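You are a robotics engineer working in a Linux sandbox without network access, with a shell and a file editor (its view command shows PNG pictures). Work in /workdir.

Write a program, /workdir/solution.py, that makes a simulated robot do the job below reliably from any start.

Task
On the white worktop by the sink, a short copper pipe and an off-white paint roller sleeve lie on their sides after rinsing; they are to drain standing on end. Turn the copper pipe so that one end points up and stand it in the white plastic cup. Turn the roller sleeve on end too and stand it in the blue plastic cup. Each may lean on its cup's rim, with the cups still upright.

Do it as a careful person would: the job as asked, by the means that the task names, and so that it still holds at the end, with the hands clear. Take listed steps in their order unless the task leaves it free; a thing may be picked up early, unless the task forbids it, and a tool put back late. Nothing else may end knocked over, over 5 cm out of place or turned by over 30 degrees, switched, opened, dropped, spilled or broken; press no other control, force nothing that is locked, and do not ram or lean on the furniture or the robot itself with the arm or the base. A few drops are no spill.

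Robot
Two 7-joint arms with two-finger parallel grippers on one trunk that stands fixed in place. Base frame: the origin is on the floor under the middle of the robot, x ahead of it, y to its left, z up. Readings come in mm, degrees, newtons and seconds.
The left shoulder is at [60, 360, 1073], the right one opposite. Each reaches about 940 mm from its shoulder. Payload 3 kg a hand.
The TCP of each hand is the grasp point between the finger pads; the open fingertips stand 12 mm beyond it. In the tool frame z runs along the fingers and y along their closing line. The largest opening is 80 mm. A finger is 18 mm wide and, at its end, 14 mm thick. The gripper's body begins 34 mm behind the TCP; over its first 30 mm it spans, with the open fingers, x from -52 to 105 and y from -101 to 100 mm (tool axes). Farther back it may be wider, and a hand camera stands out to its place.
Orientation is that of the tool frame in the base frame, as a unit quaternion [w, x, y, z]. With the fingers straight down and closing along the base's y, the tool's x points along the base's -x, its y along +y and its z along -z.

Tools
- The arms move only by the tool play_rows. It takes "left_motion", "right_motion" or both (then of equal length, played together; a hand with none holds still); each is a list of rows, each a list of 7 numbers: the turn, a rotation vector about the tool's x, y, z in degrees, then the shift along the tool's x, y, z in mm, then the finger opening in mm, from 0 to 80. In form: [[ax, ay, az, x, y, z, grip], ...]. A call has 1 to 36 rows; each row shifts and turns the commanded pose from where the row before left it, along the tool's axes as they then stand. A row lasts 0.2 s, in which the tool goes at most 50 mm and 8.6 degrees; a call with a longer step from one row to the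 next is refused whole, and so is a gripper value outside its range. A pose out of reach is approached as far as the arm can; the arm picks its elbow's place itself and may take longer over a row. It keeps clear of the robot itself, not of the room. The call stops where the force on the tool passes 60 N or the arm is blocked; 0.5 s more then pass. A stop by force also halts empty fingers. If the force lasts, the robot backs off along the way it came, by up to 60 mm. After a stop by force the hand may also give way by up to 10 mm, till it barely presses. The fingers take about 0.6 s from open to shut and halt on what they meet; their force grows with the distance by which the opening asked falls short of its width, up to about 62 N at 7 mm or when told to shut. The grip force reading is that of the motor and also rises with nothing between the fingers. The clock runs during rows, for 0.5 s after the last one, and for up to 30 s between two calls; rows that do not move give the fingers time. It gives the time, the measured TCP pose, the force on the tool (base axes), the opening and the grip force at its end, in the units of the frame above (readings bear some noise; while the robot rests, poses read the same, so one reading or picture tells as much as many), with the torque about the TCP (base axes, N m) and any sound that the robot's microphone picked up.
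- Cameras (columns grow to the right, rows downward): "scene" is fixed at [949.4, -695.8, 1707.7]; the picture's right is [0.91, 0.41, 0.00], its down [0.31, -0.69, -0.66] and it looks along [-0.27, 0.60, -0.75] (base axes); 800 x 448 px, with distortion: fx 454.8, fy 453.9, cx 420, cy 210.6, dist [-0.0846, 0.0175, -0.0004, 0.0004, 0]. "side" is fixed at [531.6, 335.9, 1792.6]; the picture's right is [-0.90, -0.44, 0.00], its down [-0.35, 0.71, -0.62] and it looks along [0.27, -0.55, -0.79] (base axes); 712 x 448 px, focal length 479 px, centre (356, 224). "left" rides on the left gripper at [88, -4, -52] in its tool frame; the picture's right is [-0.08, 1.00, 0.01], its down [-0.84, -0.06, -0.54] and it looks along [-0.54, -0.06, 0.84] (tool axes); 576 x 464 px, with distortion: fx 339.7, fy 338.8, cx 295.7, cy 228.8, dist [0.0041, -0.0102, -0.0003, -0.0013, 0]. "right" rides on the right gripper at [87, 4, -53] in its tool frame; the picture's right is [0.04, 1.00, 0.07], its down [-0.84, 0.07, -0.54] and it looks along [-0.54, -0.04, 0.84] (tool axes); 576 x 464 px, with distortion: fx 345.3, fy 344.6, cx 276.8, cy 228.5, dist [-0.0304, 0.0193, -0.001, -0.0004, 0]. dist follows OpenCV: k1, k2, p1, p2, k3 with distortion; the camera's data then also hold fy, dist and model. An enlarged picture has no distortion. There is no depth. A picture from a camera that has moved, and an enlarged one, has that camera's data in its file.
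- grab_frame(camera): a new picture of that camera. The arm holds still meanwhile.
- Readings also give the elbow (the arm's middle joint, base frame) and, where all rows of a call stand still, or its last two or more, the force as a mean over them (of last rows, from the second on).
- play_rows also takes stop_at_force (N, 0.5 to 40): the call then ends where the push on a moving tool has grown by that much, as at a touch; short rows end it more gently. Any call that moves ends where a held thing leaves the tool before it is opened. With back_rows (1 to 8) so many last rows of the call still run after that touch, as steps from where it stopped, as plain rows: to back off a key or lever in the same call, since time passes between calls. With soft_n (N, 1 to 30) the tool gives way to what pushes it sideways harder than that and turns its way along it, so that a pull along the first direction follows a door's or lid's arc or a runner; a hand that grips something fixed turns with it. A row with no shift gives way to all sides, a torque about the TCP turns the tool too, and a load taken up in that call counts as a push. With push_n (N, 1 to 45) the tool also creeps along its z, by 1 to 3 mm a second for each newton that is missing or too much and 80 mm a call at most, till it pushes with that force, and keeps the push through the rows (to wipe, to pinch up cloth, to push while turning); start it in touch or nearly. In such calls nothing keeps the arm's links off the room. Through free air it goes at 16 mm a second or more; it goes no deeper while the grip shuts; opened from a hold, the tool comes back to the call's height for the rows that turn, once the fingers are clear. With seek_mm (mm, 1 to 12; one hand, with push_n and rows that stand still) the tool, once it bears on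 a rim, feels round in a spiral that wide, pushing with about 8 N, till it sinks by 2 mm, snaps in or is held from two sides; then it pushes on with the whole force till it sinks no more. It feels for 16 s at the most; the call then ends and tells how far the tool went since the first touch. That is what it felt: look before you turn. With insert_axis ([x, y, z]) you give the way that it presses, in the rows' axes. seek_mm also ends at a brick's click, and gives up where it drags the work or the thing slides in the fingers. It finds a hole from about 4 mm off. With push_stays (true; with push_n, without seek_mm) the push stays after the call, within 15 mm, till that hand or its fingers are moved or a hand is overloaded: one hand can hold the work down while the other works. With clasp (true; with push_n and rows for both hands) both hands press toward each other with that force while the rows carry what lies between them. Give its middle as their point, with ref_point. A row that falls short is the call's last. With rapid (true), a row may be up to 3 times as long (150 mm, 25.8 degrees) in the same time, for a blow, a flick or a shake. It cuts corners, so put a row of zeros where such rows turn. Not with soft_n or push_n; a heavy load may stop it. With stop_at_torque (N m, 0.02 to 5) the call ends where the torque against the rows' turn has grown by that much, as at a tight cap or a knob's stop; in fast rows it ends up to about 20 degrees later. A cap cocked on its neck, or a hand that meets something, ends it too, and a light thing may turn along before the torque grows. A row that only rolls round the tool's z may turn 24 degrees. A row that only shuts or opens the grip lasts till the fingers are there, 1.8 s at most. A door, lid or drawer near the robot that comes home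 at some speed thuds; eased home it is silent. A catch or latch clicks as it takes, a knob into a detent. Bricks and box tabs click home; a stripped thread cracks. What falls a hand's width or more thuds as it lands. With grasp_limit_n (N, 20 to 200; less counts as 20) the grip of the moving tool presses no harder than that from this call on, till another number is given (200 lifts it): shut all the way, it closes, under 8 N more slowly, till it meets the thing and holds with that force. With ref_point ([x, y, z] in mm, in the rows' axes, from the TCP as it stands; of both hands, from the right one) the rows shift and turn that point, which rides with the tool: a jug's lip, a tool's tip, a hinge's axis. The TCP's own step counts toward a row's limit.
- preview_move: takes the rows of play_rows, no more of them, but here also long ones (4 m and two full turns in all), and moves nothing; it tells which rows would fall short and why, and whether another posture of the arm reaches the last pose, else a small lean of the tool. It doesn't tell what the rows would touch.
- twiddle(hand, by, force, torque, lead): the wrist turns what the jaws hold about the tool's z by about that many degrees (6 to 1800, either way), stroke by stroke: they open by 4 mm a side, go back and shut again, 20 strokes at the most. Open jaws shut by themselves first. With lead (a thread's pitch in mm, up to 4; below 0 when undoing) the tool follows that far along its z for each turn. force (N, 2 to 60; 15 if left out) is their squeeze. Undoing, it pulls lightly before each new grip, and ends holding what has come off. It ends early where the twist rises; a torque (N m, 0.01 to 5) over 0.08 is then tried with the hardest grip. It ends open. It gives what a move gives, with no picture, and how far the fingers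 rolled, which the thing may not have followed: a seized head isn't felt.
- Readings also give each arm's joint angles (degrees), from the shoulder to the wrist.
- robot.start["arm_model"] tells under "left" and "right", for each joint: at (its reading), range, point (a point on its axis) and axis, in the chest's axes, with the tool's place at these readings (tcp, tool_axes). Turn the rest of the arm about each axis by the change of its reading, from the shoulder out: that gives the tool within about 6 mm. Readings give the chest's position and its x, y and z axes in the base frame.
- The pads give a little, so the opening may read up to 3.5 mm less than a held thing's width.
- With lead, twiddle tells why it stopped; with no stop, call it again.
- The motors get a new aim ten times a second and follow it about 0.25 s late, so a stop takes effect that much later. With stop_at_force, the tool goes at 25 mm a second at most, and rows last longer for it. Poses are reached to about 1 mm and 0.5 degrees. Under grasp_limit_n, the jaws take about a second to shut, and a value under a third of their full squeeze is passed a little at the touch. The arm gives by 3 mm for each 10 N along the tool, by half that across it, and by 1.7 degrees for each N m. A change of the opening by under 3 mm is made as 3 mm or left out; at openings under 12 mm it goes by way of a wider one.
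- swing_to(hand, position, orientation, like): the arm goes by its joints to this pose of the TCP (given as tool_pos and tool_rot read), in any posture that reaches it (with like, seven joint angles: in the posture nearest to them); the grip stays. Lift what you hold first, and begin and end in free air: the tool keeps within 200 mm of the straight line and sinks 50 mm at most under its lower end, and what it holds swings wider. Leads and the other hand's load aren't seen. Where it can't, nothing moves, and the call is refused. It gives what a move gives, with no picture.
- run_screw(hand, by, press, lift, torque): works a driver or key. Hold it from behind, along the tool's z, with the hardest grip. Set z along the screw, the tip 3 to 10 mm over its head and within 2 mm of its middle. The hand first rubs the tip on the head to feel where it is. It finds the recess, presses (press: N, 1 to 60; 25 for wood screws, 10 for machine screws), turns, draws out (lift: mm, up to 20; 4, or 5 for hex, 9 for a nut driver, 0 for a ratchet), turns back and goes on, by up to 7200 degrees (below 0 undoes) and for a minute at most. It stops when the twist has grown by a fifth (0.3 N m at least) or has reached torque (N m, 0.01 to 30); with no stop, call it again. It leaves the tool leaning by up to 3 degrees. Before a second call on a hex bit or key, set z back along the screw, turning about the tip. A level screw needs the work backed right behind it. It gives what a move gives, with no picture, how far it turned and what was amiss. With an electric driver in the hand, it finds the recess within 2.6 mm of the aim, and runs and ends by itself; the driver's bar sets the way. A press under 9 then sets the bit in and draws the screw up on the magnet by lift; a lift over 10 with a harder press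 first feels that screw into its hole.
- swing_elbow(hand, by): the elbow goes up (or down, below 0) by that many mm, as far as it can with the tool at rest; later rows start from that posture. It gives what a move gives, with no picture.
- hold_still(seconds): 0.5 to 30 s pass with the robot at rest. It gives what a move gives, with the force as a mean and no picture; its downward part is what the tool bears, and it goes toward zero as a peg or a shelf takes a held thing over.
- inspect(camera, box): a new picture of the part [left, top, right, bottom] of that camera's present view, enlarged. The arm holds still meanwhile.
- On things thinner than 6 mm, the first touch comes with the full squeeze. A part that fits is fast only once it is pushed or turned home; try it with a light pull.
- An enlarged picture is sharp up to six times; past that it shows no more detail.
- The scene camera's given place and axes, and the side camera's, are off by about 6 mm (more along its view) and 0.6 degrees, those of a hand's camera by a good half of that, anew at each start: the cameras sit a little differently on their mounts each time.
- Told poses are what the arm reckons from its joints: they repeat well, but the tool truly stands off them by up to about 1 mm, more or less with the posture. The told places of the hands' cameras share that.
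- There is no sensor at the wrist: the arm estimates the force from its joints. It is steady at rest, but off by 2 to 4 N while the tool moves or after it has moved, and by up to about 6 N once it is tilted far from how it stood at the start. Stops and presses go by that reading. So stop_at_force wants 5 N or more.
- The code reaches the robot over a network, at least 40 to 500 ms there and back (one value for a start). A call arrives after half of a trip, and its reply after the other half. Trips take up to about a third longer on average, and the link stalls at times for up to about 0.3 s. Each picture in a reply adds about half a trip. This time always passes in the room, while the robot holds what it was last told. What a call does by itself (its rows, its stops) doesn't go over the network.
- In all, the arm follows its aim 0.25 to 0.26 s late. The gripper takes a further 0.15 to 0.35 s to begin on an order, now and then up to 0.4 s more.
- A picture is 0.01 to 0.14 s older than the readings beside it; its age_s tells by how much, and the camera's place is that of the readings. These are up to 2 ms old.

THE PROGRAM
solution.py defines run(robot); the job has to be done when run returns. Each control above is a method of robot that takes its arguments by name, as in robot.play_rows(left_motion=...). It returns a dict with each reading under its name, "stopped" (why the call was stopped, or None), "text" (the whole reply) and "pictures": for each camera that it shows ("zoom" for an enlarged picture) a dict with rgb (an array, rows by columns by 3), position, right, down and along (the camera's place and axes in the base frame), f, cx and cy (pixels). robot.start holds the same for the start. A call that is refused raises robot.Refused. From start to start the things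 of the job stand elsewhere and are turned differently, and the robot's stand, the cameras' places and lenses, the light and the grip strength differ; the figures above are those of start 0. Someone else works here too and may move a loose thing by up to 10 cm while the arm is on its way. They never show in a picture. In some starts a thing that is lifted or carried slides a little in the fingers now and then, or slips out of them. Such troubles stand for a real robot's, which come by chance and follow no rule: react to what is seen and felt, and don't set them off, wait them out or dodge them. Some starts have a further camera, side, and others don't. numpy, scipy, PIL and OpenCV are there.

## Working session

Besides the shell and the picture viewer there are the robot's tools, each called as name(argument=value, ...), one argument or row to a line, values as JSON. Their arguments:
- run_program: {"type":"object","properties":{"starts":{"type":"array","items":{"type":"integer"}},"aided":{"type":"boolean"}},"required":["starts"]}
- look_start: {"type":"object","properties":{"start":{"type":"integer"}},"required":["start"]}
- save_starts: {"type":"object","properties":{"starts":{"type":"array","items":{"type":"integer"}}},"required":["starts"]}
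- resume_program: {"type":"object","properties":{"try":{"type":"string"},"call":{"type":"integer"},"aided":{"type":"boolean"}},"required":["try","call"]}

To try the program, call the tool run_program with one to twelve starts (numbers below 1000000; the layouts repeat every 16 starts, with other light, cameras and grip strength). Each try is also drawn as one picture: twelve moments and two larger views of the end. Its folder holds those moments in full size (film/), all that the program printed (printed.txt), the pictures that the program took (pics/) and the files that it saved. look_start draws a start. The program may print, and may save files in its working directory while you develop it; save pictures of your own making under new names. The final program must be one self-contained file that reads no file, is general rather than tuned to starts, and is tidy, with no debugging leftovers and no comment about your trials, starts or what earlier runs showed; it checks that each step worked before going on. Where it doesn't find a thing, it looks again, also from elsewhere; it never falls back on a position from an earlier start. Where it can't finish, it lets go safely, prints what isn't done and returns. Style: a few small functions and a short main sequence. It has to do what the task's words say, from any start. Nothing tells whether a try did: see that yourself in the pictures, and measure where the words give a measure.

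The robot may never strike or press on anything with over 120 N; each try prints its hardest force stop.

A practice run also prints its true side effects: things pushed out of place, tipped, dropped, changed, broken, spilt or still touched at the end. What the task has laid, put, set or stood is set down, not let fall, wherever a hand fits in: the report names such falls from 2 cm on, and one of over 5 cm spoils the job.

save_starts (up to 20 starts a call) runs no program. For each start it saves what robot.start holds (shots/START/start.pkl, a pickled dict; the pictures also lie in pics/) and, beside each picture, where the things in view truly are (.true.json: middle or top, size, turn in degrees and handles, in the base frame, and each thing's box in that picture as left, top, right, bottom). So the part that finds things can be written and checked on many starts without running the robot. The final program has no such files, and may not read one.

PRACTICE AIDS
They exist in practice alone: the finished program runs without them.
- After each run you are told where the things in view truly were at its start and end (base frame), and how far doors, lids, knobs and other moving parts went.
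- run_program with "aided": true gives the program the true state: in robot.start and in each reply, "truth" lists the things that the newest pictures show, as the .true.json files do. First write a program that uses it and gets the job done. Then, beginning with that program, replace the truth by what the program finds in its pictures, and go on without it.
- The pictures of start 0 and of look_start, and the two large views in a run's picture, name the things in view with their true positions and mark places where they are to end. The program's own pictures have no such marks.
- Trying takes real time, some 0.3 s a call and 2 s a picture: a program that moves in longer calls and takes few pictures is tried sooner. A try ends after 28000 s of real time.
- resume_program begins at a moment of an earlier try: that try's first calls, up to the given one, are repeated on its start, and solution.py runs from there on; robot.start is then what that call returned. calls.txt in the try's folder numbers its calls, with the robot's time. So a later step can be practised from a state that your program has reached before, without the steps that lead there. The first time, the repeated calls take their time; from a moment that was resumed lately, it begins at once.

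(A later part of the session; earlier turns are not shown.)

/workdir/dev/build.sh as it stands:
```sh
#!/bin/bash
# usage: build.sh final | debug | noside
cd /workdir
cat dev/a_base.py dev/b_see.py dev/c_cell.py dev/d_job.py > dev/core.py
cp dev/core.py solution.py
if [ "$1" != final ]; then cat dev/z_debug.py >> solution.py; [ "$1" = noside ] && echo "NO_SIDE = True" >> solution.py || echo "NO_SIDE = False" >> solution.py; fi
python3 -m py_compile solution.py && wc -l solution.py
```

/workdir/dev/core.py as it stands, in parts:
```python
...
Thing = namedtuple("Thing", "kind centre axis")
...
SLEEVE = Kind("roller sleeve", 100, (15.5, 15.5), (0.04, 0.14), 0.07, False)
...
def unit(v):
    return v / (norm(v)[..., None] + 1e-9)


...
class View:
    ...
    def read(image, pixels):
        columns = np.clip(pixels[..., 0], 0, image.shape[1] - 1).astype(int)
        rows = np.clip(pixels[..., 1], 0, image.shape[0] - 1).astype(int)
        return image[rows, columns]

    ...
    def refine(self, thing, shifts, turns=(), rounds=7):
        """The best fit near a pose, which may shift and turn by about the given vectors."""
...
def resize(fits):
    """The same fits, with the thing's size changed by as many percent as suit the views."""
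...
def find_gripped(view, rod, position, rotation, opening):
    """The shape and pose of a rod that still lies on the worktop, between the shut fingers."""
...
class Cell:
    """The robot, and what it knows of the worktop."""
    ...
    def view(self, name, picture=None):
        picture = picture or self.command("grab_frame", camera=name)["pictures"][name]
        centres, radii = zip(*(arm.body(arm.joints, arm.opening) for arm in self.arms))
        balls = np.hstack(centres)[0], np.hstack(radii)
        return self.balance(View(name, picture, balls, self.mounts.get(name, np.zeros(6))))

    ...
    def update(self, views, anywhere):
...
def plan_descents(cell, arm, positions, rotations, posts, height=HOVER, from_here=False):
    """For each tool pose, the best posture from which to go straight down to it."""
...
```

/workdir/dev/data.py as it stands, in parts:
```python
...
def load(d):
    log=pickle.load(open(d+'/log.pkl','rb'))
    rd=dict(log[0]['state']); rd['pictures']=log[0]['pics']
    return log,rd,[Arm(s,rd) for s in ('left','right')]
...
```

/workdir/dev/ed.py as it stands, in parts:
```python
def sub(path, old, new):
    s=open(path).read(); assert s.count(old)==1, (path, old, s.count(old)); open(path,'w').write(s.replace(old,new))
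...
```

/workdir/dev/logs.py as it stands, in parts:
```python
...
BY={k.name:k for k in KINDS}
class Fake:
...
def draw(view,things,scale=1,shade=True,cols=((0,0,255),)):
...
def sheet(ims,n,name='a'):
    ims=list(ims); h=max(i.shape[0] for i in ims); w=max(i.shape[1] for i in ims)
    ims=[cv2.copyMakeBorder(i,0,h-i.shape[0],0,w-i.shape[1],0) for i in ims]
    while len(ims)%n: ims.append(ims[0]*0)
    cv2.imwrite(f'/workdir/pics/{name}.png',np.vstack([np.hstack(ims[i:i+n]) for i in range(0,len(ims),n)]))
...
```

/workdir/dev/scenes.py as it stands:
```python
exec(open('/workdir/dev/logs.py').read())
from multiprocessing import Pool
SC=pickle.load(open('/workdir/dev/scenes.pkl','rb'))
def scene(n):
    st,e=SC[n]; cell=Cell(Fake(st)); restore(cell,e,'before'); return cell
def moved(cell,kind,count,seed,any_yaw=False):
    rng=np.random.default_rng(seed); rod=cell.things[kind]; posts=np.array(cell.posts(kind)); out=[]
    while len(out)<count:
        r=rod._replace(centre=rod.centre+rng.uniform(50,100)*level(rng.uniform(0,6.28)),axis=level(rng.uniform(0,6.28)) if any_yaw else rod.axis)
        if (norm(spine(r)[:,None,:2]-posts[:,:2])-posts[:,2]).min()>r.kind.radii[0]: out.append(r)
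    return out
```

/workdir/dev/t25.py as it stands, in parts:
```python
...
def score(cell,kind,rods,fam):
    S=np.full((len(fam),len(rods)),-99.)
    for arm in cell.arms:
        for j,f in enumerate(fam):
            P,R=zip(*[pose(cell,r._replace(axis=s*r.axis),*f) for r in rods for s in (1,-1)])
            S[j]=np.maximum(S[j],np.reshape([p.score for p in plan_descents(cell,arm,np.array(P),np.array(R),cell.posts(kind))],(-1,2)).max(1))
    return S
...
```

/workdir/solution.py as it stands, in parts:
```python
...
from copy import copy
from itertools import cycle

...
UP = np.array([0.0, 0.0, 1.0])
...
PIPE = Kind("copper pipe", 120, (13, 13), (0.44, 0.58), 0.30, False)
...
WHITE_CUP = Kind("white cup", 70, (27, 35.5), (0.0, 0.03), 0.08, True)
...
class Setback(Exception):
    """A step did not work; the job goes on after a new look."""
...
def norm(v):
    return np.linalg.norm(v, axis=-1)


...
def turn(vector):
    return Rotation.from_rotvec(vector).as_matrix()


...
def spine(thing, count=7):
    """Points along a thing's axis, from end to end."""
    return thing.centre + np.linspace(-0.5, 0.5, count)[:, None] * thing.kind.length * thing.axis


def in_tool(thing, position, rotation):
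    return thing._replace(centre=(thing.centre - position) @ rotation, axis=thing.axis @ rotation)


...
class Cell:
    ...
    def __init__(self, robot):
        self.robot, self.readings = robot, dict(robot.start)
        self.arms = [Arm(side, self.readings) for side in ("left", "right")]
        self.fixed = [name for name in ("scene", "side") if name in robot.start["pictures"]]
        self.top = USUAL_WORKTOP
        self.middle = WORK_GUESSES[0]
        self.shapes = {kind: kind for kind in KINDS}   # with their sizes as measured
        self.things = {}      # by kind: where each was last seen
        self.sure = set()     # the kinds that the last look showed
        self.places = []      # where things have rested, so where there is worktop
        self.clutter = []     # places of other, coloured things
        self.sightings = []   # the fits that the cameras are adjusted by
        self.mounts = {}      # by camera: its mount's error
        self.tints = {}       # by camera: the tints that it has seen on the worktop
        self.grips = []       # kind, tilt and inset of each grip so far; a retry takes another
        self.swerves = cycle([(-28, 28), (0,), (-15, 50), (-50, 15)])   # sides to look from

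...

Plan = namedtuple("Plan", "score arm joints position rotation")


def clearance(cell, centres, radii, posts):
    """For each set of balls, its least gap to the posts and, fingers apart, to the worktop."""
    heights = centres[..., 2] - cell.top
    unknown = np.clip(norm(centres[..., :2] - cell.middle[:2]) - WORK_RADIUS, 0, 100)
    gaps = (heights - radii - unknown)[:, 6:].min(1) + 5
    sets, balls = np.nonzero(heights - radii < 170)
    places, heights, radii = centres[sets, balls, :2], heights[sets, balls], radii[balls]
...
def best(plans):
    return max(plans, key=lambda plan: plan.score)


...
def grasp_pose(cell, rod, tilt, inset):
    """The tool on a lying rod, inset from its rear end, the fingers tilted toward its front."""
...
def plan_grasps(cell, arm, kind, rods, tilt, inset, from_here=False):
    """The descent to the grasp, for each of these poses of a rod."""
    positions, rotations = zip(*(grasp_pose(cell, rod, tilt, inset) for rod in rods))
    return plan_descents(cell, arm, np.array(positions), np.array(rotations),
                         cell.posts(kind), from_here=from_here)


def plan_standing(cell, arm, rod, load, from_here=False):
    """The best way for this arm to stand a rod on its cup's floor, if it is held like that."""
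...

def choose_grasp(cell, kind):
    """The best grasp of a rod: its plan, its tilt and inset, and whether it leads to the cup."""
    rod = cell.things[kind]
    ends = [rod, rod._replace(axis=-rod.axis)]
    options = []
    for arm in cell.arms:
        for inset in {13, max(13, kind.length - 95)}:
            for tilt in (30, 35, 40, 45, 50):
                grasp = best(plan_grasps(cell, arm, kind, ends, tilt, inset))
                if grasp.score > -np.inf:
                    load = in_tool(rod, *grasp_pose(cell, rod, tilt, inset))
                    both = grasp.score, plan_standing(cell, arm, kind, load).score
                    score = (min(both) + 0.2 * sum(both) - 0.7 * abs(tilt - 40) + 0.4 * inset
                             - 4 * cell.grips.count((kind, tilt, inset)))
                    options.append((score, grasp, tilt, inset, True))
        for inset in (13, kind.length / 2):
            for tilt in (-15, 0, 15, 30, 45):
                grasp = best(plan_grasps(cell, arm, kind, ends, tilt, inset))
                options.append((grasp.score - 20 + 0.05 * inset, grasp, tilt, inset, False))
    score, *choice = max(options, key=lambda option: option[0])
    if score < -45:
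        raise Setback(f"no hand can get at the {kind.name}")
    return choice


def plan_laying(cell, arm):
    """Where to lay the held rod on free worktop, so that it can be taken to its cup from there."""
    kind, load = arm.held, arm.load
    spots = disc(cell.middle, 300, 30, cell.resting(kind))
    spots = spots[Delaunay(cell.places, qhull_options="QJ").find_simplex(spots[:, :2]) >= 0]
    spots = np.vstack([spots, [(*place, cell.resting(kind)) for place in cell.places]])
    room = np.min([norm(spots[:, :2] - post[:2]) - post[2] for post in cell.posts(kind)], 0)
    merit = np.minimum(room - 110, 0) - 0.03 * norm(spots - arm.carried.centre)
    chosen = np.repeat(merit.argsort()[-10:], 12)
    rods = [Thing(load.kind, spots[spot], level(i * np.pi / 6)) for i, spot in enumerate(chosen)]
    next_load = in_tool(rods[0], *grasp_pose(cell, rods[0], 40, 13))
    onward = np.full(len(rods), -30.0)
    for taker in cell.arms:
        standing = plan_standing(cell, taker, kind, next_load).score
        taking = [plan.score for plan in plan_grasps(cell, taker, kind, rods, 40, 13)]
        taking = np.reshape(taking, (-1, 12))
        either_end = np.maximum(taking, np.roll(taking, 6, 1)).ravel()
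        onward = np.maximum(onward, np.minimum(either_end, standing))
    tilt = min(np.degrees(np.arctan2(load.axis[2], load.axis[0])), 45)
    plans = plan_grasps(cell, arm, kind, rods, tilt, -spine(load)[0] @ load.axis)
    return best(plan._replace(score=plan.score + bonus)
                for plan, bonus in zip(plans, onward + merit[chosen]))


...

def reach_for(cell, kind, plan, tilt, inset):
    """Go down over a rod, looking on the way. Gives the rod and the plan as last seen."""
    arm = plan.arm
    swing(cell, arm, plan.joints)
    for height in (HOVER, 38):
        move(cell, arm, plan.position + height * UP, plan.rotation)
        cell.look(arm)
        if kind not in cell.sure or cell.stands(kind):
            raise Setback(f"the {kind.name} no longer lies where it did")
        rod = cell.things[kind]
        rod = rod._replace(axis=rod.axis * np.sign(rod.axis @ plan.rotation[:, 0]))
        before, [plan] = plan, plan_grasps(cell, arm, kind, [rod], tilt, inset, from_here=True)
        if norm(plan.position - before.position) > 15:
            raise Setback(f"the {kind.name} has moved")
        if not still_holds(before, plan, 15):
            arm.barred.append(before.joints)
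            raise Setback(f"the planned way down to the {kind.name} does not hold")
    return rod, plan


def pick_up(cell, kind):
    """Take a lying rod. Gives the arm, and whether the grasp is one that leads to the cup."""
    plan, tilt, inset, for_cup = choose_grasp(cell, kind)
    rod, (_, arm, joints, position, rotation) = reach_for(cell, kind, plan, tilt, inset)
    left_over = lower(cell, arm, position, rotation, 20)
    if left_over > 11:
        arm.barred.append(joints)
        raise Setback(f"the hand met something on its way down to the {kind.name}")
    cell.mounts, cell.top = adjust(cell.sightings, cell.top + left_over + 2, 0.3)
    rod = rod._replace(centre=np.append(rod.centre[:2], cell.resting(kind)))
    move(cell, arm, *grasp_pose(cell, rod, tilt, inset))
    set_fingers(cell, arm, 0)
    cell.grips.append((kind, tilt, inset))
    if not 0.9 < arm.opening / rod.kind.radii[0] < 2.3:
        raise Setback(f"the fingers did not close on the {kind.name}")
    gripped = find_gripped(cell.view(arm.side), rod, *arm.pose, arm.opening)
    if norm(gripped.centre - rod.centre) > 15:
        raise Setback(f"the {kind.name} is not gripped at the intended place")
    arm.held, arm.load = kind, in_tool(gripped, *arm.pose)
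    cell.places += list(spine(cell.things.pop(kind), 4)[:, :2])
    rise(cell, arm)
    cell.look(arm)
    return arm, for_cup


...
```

```bash
cd /workdir && cat > dev/t27.py <<'E'
exec(open('/workdir/dev/t25.py').read())
cases=[(n,BY[k],c,a) for n,k,c,a in pickle.load(open('/workdir/dev/hard.pkl','rb'))]
def job(case):
    n,kind,c,a=case; cell=scene(n); rod=cell.things[kind]._replace(centre=c,axis=a); o=f'{n} {kind.name[:2]} {c[:2].round()} {np.degrees(np.arctan2(a[1],a[0]))%180:.0f}: '
    T2=(-30,-15,0,15,30,45); L=kind.length
    for nm,fam in (('end',[(t,13,s,0) for t in T2 for s in (-20,20)]),('mid',[(t,L/2,s,0) for t in T2 for s in (-20,20)]),('3/4',[(t,L*.75,s,0) for t in T2[:-1] for s in (-20,20)]),('mid30',[(t,L/2,s,0) for t in T2 for s in (-30,30)]),('mid40',[(t,L/2,s,0) for t in T2 for s in (-40,40)]),('mid50',[(t,L/2,s,0) for t in T2 for s in (-50,50)])):
        s=score(cell,kind,[rod],fam)[:,0]; o+=f'{nm} {s.max():.0f} ({fam[s.argmax()][0]}) | '
    return o
with Pool(2) as p:
    for o in p.imap(job,cases): print(o,flush=True)
E
time python3 dev/t27.py; python3 - <<'E'
import cv2,glob,numpy as np
d='/workdir/runs/028_start831215/pics/'
ims=[]
for n in (89,93,102,105,114,123):
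    f=glob.glob(d+f'{n:03d}_*.png')
    im=cv2.resize(cv2.imread(f[0]),(480,387)); cv2.putText(im,f[0].split('/')[-1],(5,20),0,.6,(0,0,255),2); ims.append(im)
cv2.imwrite('/workdir/pics/a.png',np.vstack([np.hstack(ims[i:i+3]) for i in range(0,len(ims),3)]))
E
```

```text
0 co [ 856. -164.] 96: end 13 (30) | mid 24 (30) | 3/4 22 (30) | mid30 23 (30) | mid40 28 (30) | mid50 29 (30) | 
2 co [753. -29.] 38: end -3 (15) | mid -48 (0) | 3/4 -34 (15) | mid30 -36 (0) | mid40 -16 (0) | mid50 -25 (0) | 
5 co [ 875. -207.] 116: end 5 (-30) | mid 17 (30) | 3/4 23 (30) | mid30 6 (30) | mid40 19 (45) | mid50 20 (45) | 
5 co [ 882. -233.] 116: end 5 (-30) | mid 27 (30) | 3/4 13 (30) | mid30 28 (30) | mid40 23 (30) | mid50 23 (15) | 
5 co [ 841. -170.] 116: end 21 (-15) | mid -2 (45) | 3/4 22 (30) | mid30 15 (30) | mid40 23 (-15) | mid50 27 (-15) | 
5 co [ 839. -168.] 146: end 14 (45) | mid -6 (-15) | 3/4 7 (30) | mid30 -27 (-30) | mid40 10 (45) | mid50 22 (45) | 
9 co [779. -13.] 163: end 13 (15) | mid -34 (45) | 3/4 9 (-30) | mid30 4 (45) | mid40 17 (45) | mid50 23 (30) | 
10 co [ 818. -105.] 84: end 12 (45) | mid -10 (45) | 3/4 -38 (-30) | mid30 -16 (45) | mid40 26 (30) | mid50 28 (30) | 
10 co [ 845. -166.] 111: end 28 (30) | mid 5 (-30) | 3/4 20 (-15) | mid30 10 (15) | mid40 15 (30) | mid50 21 (30) | 
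10 ro [743.  53.] 152: end -15 (-15) | mid -51 (0) | 3/4 -26 (0) | mid30 -44 (0) | mid40 -25 (0) | mid50 -18 (0) | 
12 ro [800.  68.] 68: end 27 (30) | mid 28 (30) | 3/4 28 (30) | mid30 28 (30) | mid40 28 (-15) | mid50 30 (-15) | 
14 co [ 821. -119.] 124: end 27 (30) | mid 9 (45) | 3/4 19 (30) | mid30 20 (45) | mid40 29 (30) | mid50 26 (30) | 
15 co [ 913. -224.] 45: end 10 (45) | mid -48 (-30) | 3/4 -24 (-30) | mid30 -28 (45) | mid40 11 (45) | mid50 20 (45) | 
15 co [ 853. -355.] 88: end 28 (30) | mid 29 (30) | 3/4 27 (-15) | mid30 29 (-15) | mid40 29 (-15) | mid50 30 (-15) | 
5 co [ 840. -158.] 115: end 18 (-15) | mid 1 (45) | 3/4 13 (30) | mid30 15 (30) | mid40 24 (-15) | mid50 24 (-15) | 
10 co [952. -50.] 69: end -99 (-30) | mid -99 (-30) | 3/4 -99 (-30) | mid30 -99 (-30) | mid40 -99 (-30) | mid50 -99 (-30) | 
15 co [ 898. -179.] 97: end -99 (-30) | mid -99 (-30) | 3/4 -99 (-30) | mid30 -45 (45) | mid40 -16 (-30) | mid50 -22 (-30) | 
real	0m24.558s
user	0m47.223s
sys	0m0.135s
```

View /workdir/pics/a.png

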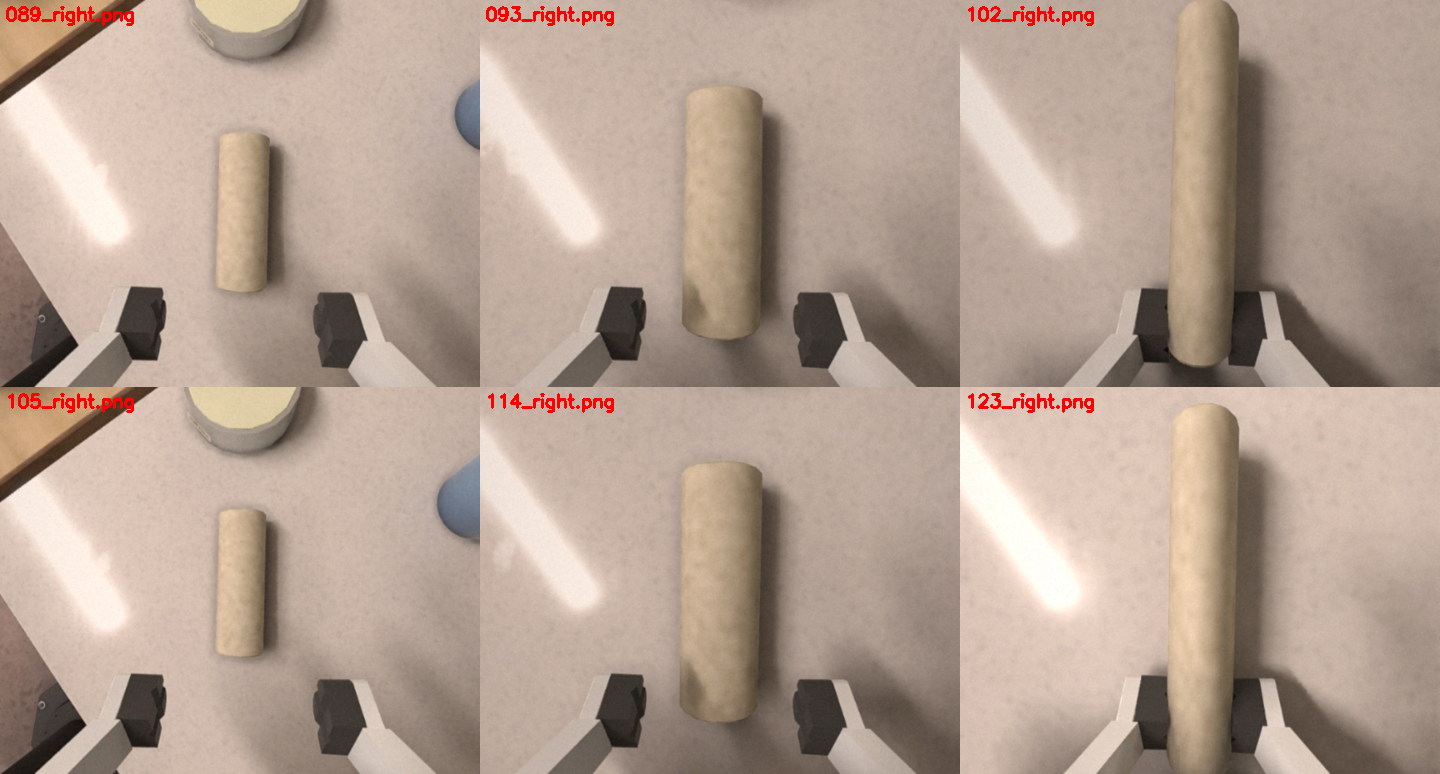

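```bash
cd /workdir && cmp solution.py dev/final_v2.py && cat dev/t18.py && cat runs/028_start831215/pics/102_right.json && cat dev/t11.py
```

```text
exec(open('/workdir/dev/logs.py').read())
import json
st=pickle.load(open('/workdir/shots/16008/start.pkl','rb')); cell=Cell(Fake(st)); arm=cell.arms[1]; cell.top=910.3; cell.middle=np.array([760,60,0.])
d='/workdir/runs/022_start16008/pics/'
def pic(n):
    p={k:(np.array(v) if isinstance(v,list) else v) for k,v in json.load(open(d+n+'_right.json')).items()}; p['rgb']=cv2.imread(d+n+'_right.png')[:,:,::-1]; return p
ax=lambda p:Rotation.from_matrix(np.array([p['right'],p['down'],p['along']]).T).as_matrix()
p0=st['pictures']['right']; P,R=arm.pose; Rc=R.T@ax(p0); tc=(p0['position']-P)@R
cell.view('right',pic('014')); _,lg=open_log('024_start16008'); M=lg[5]['mounts']['right']
p=pic('036'); R=ax(p)@Rc.T; P=p['position']-R@tc; a=unit(R[:,0]*(1,1,0))
print('tcp',P,'true offset',(np.array([722,-148,923])-P)@a)
q=plan_descents(cell,arm,P[None],R[None],[],0)[0].joints
cell.readings.update({'right_joint angles':np.degrees(q),'right_gripper_width':25.8}); rng=np.random.default_rng(0)
for dz in (-4,-2,0,2,4):
    cell.mounts={'right':M+[0,0,dz,0,0,0]}; v=cell.view('right',p); o=[]
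    for t in range(16):
        s=rng.uniform(.99,1.03); op=rng.uniform(25.5,26); off=rng.uniform(-2,2); k=PIPE._replace(length=120*s,radii=s*np.array(PIPE.radii))
        rod=Thing(k,np.append(P[:2],P[2]-17+13*s)+(60*s-13+off)*a,a); g=find_gripped(v,rod,P,R,op); o.append(round((g.centre-rod.centre)@a))
    print(dz,o)
{"position": [714.7, 22.0, 1025.0], "right": [0.7395, -0.6725, -0.0308], "down": [-0.6731, -0.7384, -0.0401], "along": [0.0042, 0.0503, -0.9987], "f": 372.7, "cx": 270.7, "cy": 232.1, "fy": 372.9, "dist": [-0.0213, 0.0003, -0.0006, 0.001, 0], "model": "radial", "age_s": 0.034}exec(open('/workdir/dev/logs.py').read())
for d in sorted(glob.glob('/workdir/runs/0*/hands.pkl'))[int(sys.argv[1])::2]:
    d=d.split('/')[-2]; cell,log=open_log(d); H=pickle.load(open(f'/workdir/runs/{d}/hands.pkl','rb')); seen=set(); o=[]
    for h in H:
        i=h['look']
        if h['what']!='find_gripped' or not any(log[i]['loads']) or h['out'][0] in seen: continue
        seen.add(h['out'][0]); v=restore(cell,log[i]); a=[a for a in cell.arms if a.held][0]; k=cell.shapes[a.held]
        q,_=a.inverse(h['pose'][0][None],h['pose'][1][None],a.joints,30); cell.readings[a.side+'_joint angles']=np.degrees(q[0])
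        w=cell.view(h['pic'][0],{**h['pic'][1],'rgb':cv2.imdecode(h['pic'][1]['rgb'],1)}); rod=Thing(k,*h['rod'][2:]); T=h['truth'][k.name]['centre']
        g=find_gripped(w,rod,*h['pose'],a.opening); g2=find_gripped(w,rod._replace(centre=rod.centre+50*rod.axis),*h['pose'],a.opening)
        s='%s %.0f (%.0f):'%(k.name[0],norm(g.centre-T),norm(g2.centre-T)); L=in_tool(g,*h['pose'])
        for j in range(i,i+3):
            if not any(log[j]['loads']): break
            v=restore(cell,log[j]); a.load=L; r=find_in_hand(v[0],a.carried,*a.pose); L=in_tool(r,*a.pose); s+=' %.0f'%norm(r.centre-log[j]['truth'][k.name]['centre'])
        o.append(s)
    print(d,' | '.join(o),flush=True)
```

save_starts(
  starts=[831215],
)

```text
shots/831215: start.pkl, pics/000_scene.true.json, pics/000_right.true.json, pics/000_left.true.json, pics/000_side.true.json
```

```bash
cd /workdir && cat > dev/t28.py <<'E'
exec(open('/workdir/dev/logs.py').read())
import json
st=pickle.load(open('/workdir/shots/831215/start.pkl','rb')); cell=Cell(Fake(st)); arm=cell.arms[1]; cell.top=911.8; cell.middle=np.array([830,-80,0.])
d='/workdir/runs/028_start831215/pics/'
def pic(n):
    p={k:(np.array(v) if isinstance(v,list) else v) for k,v in json.load(open(d+n+'_right.json')).items()}; p['rgb']=cv2.imread(d+n+'_right.png')[:,:,::-1]; return p
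ax=lambda p:Rotation.from_matrix(np.array([p['right'],p['down'],p['along']]).T).as_matrix()
p0=st['pictures']['right']; P,R=arm.pose; Rc=R.T@ax(p0); tc=(p0['position']-P)@R
cell.view('right',pic('015')); ims=[]
for n in ('102','123'):
  p=pic(n); R=ax(p)@Rc.T; P=p['position']-R@tc; a=unit(R[:,0]*(1,1,0))
  print('tcp',P,'tilt',np.degrees(np.arcsin(R[2,0])),'true offset',(np.array([716,21,927])-P)@a)
  q=plan_descents(cell,arm,P[None],R[None],[],0)[0].joints
  for op in (19,20,21,22,23):
    cell.readings.update({'right_joint angles':np.degrees(q),'right_gripper_width':op}); rng=np.random.default_rng(0)
    v=cell.view('right',p); o=[]
    for t in range(12):
        s=rng.uniform(.98,1.03); off=rng.uniform(-2,2); k=SLEEVE._replace(length=100*s,radii=s*np.array(SLEEVE.radii))
        rod=Thing(k,np.append(P[:2],cell.top+15.5*s)+(50*s-13+off)*a,a); g=find_gripped(v,rod,P,R,op); o.append(round((g.centre-rod.centre)@a))
    print(op,o,[(round(f.match,2),round(f.seen,2)) for f in [v.refine(Thing(g.kind,rod.centre+s*a+((g.centre-rod.centre)@R[:,1])*R[:,1],g.axis),[3*a]) for s in (-40,-20,0,10,20)]])
    if op==21: ims.append(draw(v,[g]))
sheet(ims,2)
E
python3 dev/t28.py | sed 's/np.float64//g'
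```

```text
tcp [690.56  -8.24 928.2 ] tilt 40.05331957759346 true offset 38.717469695373765
19 [11, 12, 8, 8, 0, 12, 13, 11, 9, 10, 12, 9] [((0.14), (0.42)), ((0.39), (0.57)), ((0.51), (0.72)), ((0.62), (0.69)), ((0.56), (0.61))]
20 [11, 12, 8, 9, 8, 12, 12, 11, 10, 10, 11, 9] [((0.09), (0.4)), ((0.23), (0.5)), ((0.34), (0.65)), ((0.45), (0.69)), ((0.39), (0.62))]
21 [10, 12, 0, 9, 8, 12, 12, 11, 0, 0, 11, 9] [((0.12), (0.41)), ((0.23), (0.55)), ((0.31), (0.69)), ((0.39), (0.7)), ((0.35), (0.61))]
22 [11, 13, 8, 0, 8, 12, 12, 9, 10, 9, 13, 0] [((0.11), (0.39)), ((0.23), (0.51)), ((0.31), (0.67)), ((0.31), (0.74)), ((0.26), (0.59))]
23 [9, 11, 8, 0, 7, 0, 12, 20, 0, 10, 11, 8] [((0.16), (0.43)), ((0.24), (0.53)), ((0.27), (0.67)), ((0.31), (0.72)), ((0.3), (0.6))]
tcp [696.85  -1.46 928.99] tilt 34.82236765606327 true offset 29.44356174100757
19 [0, 4, -4, -2, -2, 0, -1, 0, -2, 1, 3, -2] [((0.26), (0.4)), ((0.43), (0.52)), ((0.66), (0.7)), ((0.56), (0.58)), ((0.53), (0.55))]
20 [0, 4, 0, 0, -2, 0, 0, 0, -3, 0, 4, 0] [((0.17), (0.39)), ((0.3), (0.53)), ((0.44), (0.7)), ((0.33), (0.56)), ((0.34), (0.53))]
21 [0, 4, -4, 0, -2, 0, 0, 0, -3, 0, 3, 0] [((0.17), (0.39)), ((0.28), (0.53)), ((0.4), (0.66)), ((0.31), (0.66)), ((0.27), (0.56))]
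22 [0, 4, 0, 0, -2, 0, 0, 0, 0, 0, 3, 0] [((0.1), (0.43)), ((0.24), (0.57)), ((0.32), (0.68)), ((0.29), (0.55)), ((0.25), (0.52))]
23 [0, 5, -3, 0, 0, 0, 0, 0, 0, 0, 3, 0] [((0.17), (0.41)), ((0.25), (0.55)), ((0.34), (0.69)), ((0.24), (0.66)), ((0.23), (0.56))]
```

View /workdir/pics/a.png

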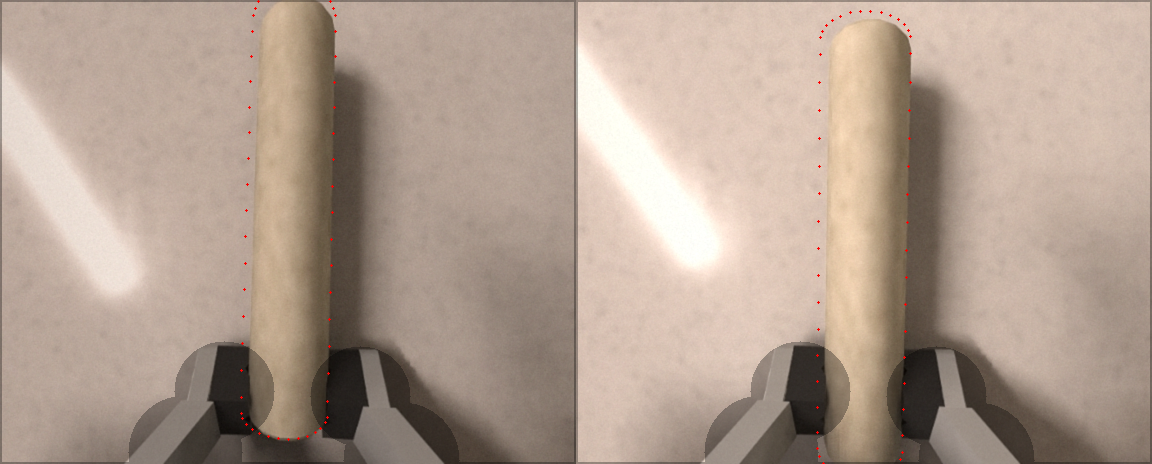

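```bash
cd /workdir && cat dev/ed.py && python3 - <<'E'
exec(open('dev/ed.py').read())
s=open(C).read()
a=s.index('def choose_grasp(cell, kind):'); b=s.index('def plan_laying(cell, arm):')
s=s[:a]+'''def aligned(rod, grip):
    """How a rod lies once the fingers have shut on it; skewed ones turn it into their line."""
    axis = turn(np.radians(grip.skew) * UP) @ rod.axis
    lever = rod.kind.length / 2 - grip.inset
    return Thing(rod.kind, rod.centre + lever * (axis - rod.axis), axis)


def cup_grasps(cell, arm, kind, ends):
    """Score, plan and grip of the grasps that lead straight to the cup."""
    for tilt, inset in product((30, 35, 40, 45, 50), {13, max(13, kind.length - 95)}):
        plan = best(plan_grasps(cell, arm, kind, ends, tilt, inset))
        if plan.score > -np.inf:
            load = in_tool(ends[0], *grasp_pose(cell, ends[0], tilt, inset))
            both = plan.score, plan_standing(cell, arm, kind, load).score
            score = min(both) + 0.2 * sum(both) - 0.7 * abs(tilt - 40) + 0.4 * inset
            yield score, plan, Grip(tilt, inset, 0, True)


def freeing_grasps(cell, arm, kind, ends):
    """The same for the grasps that only serve to lay the rod in a better place."""
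    posts = cell.posts(kind)
    needed = min(room_at(spine(ends[0]), posts).min(), kind.radii[0])
    for tilt, inset in product((-15, 0, 15, 30, 45), (17, kind.length / 2)):
        grips = [Grip(tilt, inset, skew, False) for skew in (0, -20, 20)]
        rods = [aligned(end, grip) for end in ends for grip in grips]
        plans = plan_grasps(cell, arm, kind, rods, tilt, inset)
        for plan, rod, grip in zip(plans, rods, cycle(grips)):
            overlap = max(needed - room_at(spine(rod), posts).min(), 0)
            yield plan.score - 20 + 0.05 * inset - 0.4 * abs(grip.skew) - 2 * overlap, plan, grip


def choose_grasp(cell, kind):
    """The plan and the grip of the best grasp of a rod, by either hand and from either end."""
    rod = cell.things[kind]
    ends = [rod, rod._replace(axis=-rod.axis)]
    options = [(score - 4 * cell.grips.count((kind, grip)), plan, grip)
               for arm, grasps in product(cell.arms, (cup_grasps, freeing_grasps))
               for score, plan, grip in grasps(cell, arm, kind, ends)]
    score, plan, grip = max(options, key=lambda option: option[0])
    if score < -45:
        raise Setback(f"no hand can get at the {kind.name}")
    return plan, grip


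'''+s[b:]
open(C,'w').write(s)
sub(C,'''Plan = namedtuple("Plan", "score arm joints position rotation")

''','''Plan = namedtuple("Plan", "score arm joints position rotation")
Grip = namedtuple("Grip", "tilt inset skew for_cup")


def room_at(points, posts):
    """How far each of these points lies from the nearest post."""
    return np.min([norm(points[:, :2] - (x, y)) - radius for x, y, radius, _ in posts], 0)

''')
sub(C,'''    room = np.min([norm(spots[:, :2] - post[:2]) - post[2] for post in cell.posts(kind)], 0)
''','''    room = room_at(spots, cell.posts(kind))
''')
sub(C,"# kind, tilt and inset of each grip so far; a retry takes another","# each kind of rod and grip so far; a retry prefers another")
sub(A,"from itertools import cycle","from itertools import cycle, product")
sub(D,'''def reach_for(cell, kind, plan, tilt, inset):
    """Go down over a rod, looking on the way. Gives the rod and the plan as last seen."""''','''def reach_for(cell, kind, plan, grip):
    """Go down over a rod, looking on the way. Gives the rod as it will be gripped, and the plan."""''')
sub(D,'''        rod = cell.things[kind]
        rod = rod._replace(axis=rod.axis * np.sign(rod.axis @ plan.rotation[:, 0]))
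        before, [plan] = plan, plan_grasps(cell, arm, kind, [rod], tilt, inset, from_here=True)
''','''        rod, before = cell.things[kind], plan
        rod = aligned(rod._replace(axis=rod.axis * np.sign(rod.axis @ plan.rotation[:, 0])), grip)
        [plan] = plan_grasps(cell, arm, kind, [rod], grip.tilt, grip.inset, from_here=True)
''')
sub(D,'''    plan, tilt, inset, for_cup = choose_grasp(cell, kind)
    rod, (_, arm, joints, position, rotation) = reach_for(cell, kind, plan, tilt, inset)
''','''    plan, grip = choose_grasp(cell, kind)
    rod, (_, arm, joints, position, rotation) = reach_for(cell, kind, plan, grip)
''')
sub(D,"grasp_pose(cell, rod, tilt, inset))\n    set_fingers","grasp_pose(cell, rod, grip.tilt, grip.inset))\n    set_fingers")
sub(D,"cell.grips.append((kind, tilt, inset))","cell.grips.append((kind, grip))")
sub(D,"    return arm, for_cup\n","    return arm, grip.for_cup\n")
sub(Z,"{r[1:]}","{tuple(r[1])}")
E
bash dev/build.sh final; awk 'length>100' solution.py
cat > dev/t29.py <<'E'
exec(open('/workdir/dev/scenes.py').read())
cases=[(n,BY[k],c,a) for n,k,c,a in pickle.load(open('/workdir/dev/hard.pkl','rb'))]+[(n,k,None,None) for n in range(16) for k in (PIPE,SLEEVE)]
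def job(case):
    n,kind,c,a=case; cell=scene(n)
    if c is not None: cell.things[kind]=cell.things[kind]._replace(centre=c,axis=a)
    t=time.time()
    try: p,g=choose_grasp(cell,kind); r=f'{p.arm.side[0]} {p.score:.0f} {tuple(g)}'
    except Setback as e: r=str(e)
    return f'{n} {kind.name[:2]} {cell.things[kind].centre[:2].round()} {r} {time.time()-t:.0f}s'
with Pool(2) as p:
    R=p.map(job,cases); print('\n'.join(R[:-32])); print('\n'.join(a+' | '+b for a,b in zip(R[-32::2],R[-31::2])))
E
python3 dev/t29.py
```

```text
def sub(path, old, new):
    s=open(path).read(); assert s.count(old)==1, (path, old, s.count(old)); open(path,'w').write(s.replace(old,new))
A,B,C,D,Z=['/workdir/dev/'+n+'.py' for n in ('a_base','b_see','c_cell','d_job','z_debug')]
def between(path,a,b,new):
    s=open(path).read(); i=s.index(a); j=s.index(b,i) if b else len(s); open(path,'w').write(s[:i]+new+s[j:])
1058 solution.py
0 co [ 856. -164.] r 24 (30, 60.0, -20, False) 1s
2 co [753. -29.] r -32 (35, 13, 0, True) 3s
5 co [ 875. -207.] r 17 (30, 60.0, 20, False) 1s
5 co [ 882. -233.] r 27 (30, 60.0, 20, False) 1s
5 co [ 841. -170.] r 22 (-15, 17, 20, False) 2s
5 co [ 839. -168.] r 10 (45, 17, 20, False) 3s
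9 co [779. -13.] l -1 (40, 13, 0, True) 3s
10 co [ 818. -105.] r 9 (45, 17, -20, False) 2s
10 co [ 845. -166.] r 28 (30, 17, 20, False) 1s
10 ro [743.  53.] no hand can get at the roller sleeve 2s
12 ro [800.  68.] l 28 (30, 50.0, 20, False) 1s
14 co [ 821. -119.] r -1 (40, 13, 0, True) 3s
15 co [ 913. -224.] r -30 (50, 13, 0, True) 2s
15 co [ 853. -355.] r 29 (30, 60.0, -20, False) 1s
5 co [ 840. -158.] r 19 (-15, 17, 20, False) 2s
10 co [952. -50.] no hand can get at the copper pipe 1s
15 co [ 898. -179.] no hand can get at the copper pipe 1s
0 co [ 776. -122.] r 26 (40, 25, 0, True) 2s | 0 ro [680.  47.] l 28 (40, 13, 0, True) 2s
1 co [ 642. -127.] l 24 (40, 25, 0, True) 4s | 1 ro [646. 145.] l 25 (40, 13, 0, True) 2s
2 co [687. -81.] r 28 (35, 25, 0, True) 3s | 2 ro [749. 162.] l 10 (40, 13, 0, True) 2s
3 co [ 388. -604.] r 9 (40, 25, 0, True) 2s | 3 ro [ 645. -381.] r 27 (40, 13, 0, True) 1s
4 co [ 669. -178.] r 22 (35, 25, 0, True) 3s | 4 ro [694.  12.] l 26 (40, 13, 0, True) 2s
5 co [ 789. -244.] r 23 (30, 25, 0, True) 3s | 5 ro [672.   2.] r 24 (40, 13, 0, True) 2s
6 co [ 435. -490.] r 19 (30, 25, 0, True) 2s | 6 ro [ 569. -350.] r 23 (40, 13, 0, True) 2s
7 co [681.  -6.] r 28 (40, 25, 0, True) 3s | 7 ro [670. 111.] l 18 (45, 13, 0, True) 3s
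8 co [ 722. -150.] r 25 (40, 25, 0, True) 2s | 8 ro [649. 177.] l 24 (40, 13, 0, True) 2s
9 co [709. -83.] r 25 (40, 25, 0, True) 3s | 9 ro [676. 124.] r 24 (40, 13, 0, True) 3s
10 co [ 757. -159.] r 25 (30, 25, 0, True) 3s | 10 ro [677. 114.] l 10 (35, 13, 0, True) 3s
11 co [ 513. -494.] r 26 (40, 25, 0, True) 2s | 11 ro [ 637. -367.] r 30 (35, 13, 0, True) 1s
12 co [ 715. -113.] r 26 (40, 25, 0, True) 3s | 12 ro [741.  89.] l 26 (35, 13, 0, True) 2s
13 co [ 601. -160.] r 28 (40, 25, 0, True) 3s | 13 ro [639.  35.] r 27 (35, 13, 0, True) 2s
14 co [744. -78.] r 9 (35, 25, 0, True) 3s | 14 ro [728.  52.] r 21 (40, 13, 0, True) 2s
15 co [ 833. -274.] r 28 (40, 25, 0, True) 2s | 15 ro [715.  24.] r 25 (40, 13, 0, True) 2s
```

```bash
cd /workdir && cat > dev/fault_skew.py <<'E'

# ---- development only: the first grasp of each rod must be a skewed one
_cg, _fg = cup_grasps, freeing_grasps
def _first(cell, kind): return not any(k == kind for k, g in cell.grips) and abs(cell.things[WHITE_CUP].centre[0] - 859) > 6
def cup_grasps(cell, arm, kind, ends): return [] if _first(cell, kind) else _cg(cell, arm, kind, ends)
def freeing_grasps(cell, arm, kind, ends):
    rng = np.random.default_rng(int(abs(cell.robot.start['left_tool_pos'][1]) * 10) + kind.length)
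    tilt, end = rng.choice([-15, 0, 15, 30, 45]), rng.random() < 0.5
    for s, p, g in _fg(cell, arm, kind, ends):
        if not _first(cell, kind): yield s, p, g
        elif g.skew: yield s + 12 * (g.tilt == tilt) + 12 * ((g.inset == 17) == end), p, g
E
bash dev/build.sh debug && cat dev/fault_skew.py >> solution.py && cat dev/rep.sh
```

```text
1132 solution.py
#!/bin/bash
# compact report of a batch of runs
cd /workdir
for d in runs/$1_*; do python3 - $d <<'PY'
import sys,re
L=open(sys.argv[1]+'/out.txt').read().split('\n'); o=[]; errs=[]; herr=[]
for l in L:
    w=l.split()
    if not w: continue
    if w[0].startswith('look'):
        errs+=[(int(b),a,w[0]) for a,b in re.findall(r'(\b[a-z]{2}\^?) (\d+)(?= \||$)',l) if a!='so']
        herr+=[float(x) for x in re.findall(r'err ([\d.]+)',l)]
    elif w[0]=='choose_grasp': o.append(f'G:{w[1][0]}{w[3][0]}{w[4]}{w[5]}{w[7][0]}]')
    elif w[0]=='lower': o.append('v'+w[1])
    elif w[0]=='go_into_cup': o.append('IN' if w[1]=='True' else 'notIN')
    elif w[0]=='plan_laying': o.append('LAY'+w[1])
    elif w[0]=='Done:': o.append('DONE')
    elif w[0] not in('rough','rough_look'): o.append('<'+' '.join(w).replace('Setback: the ','').replace('copper ','').replace('roller ','')[:70]+'>')
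print(sys.argv[1][9:],' '.join(o)[:900],'| maxerr',max(errs,default=''),'held',max(herr,default=''))
PY
done
```

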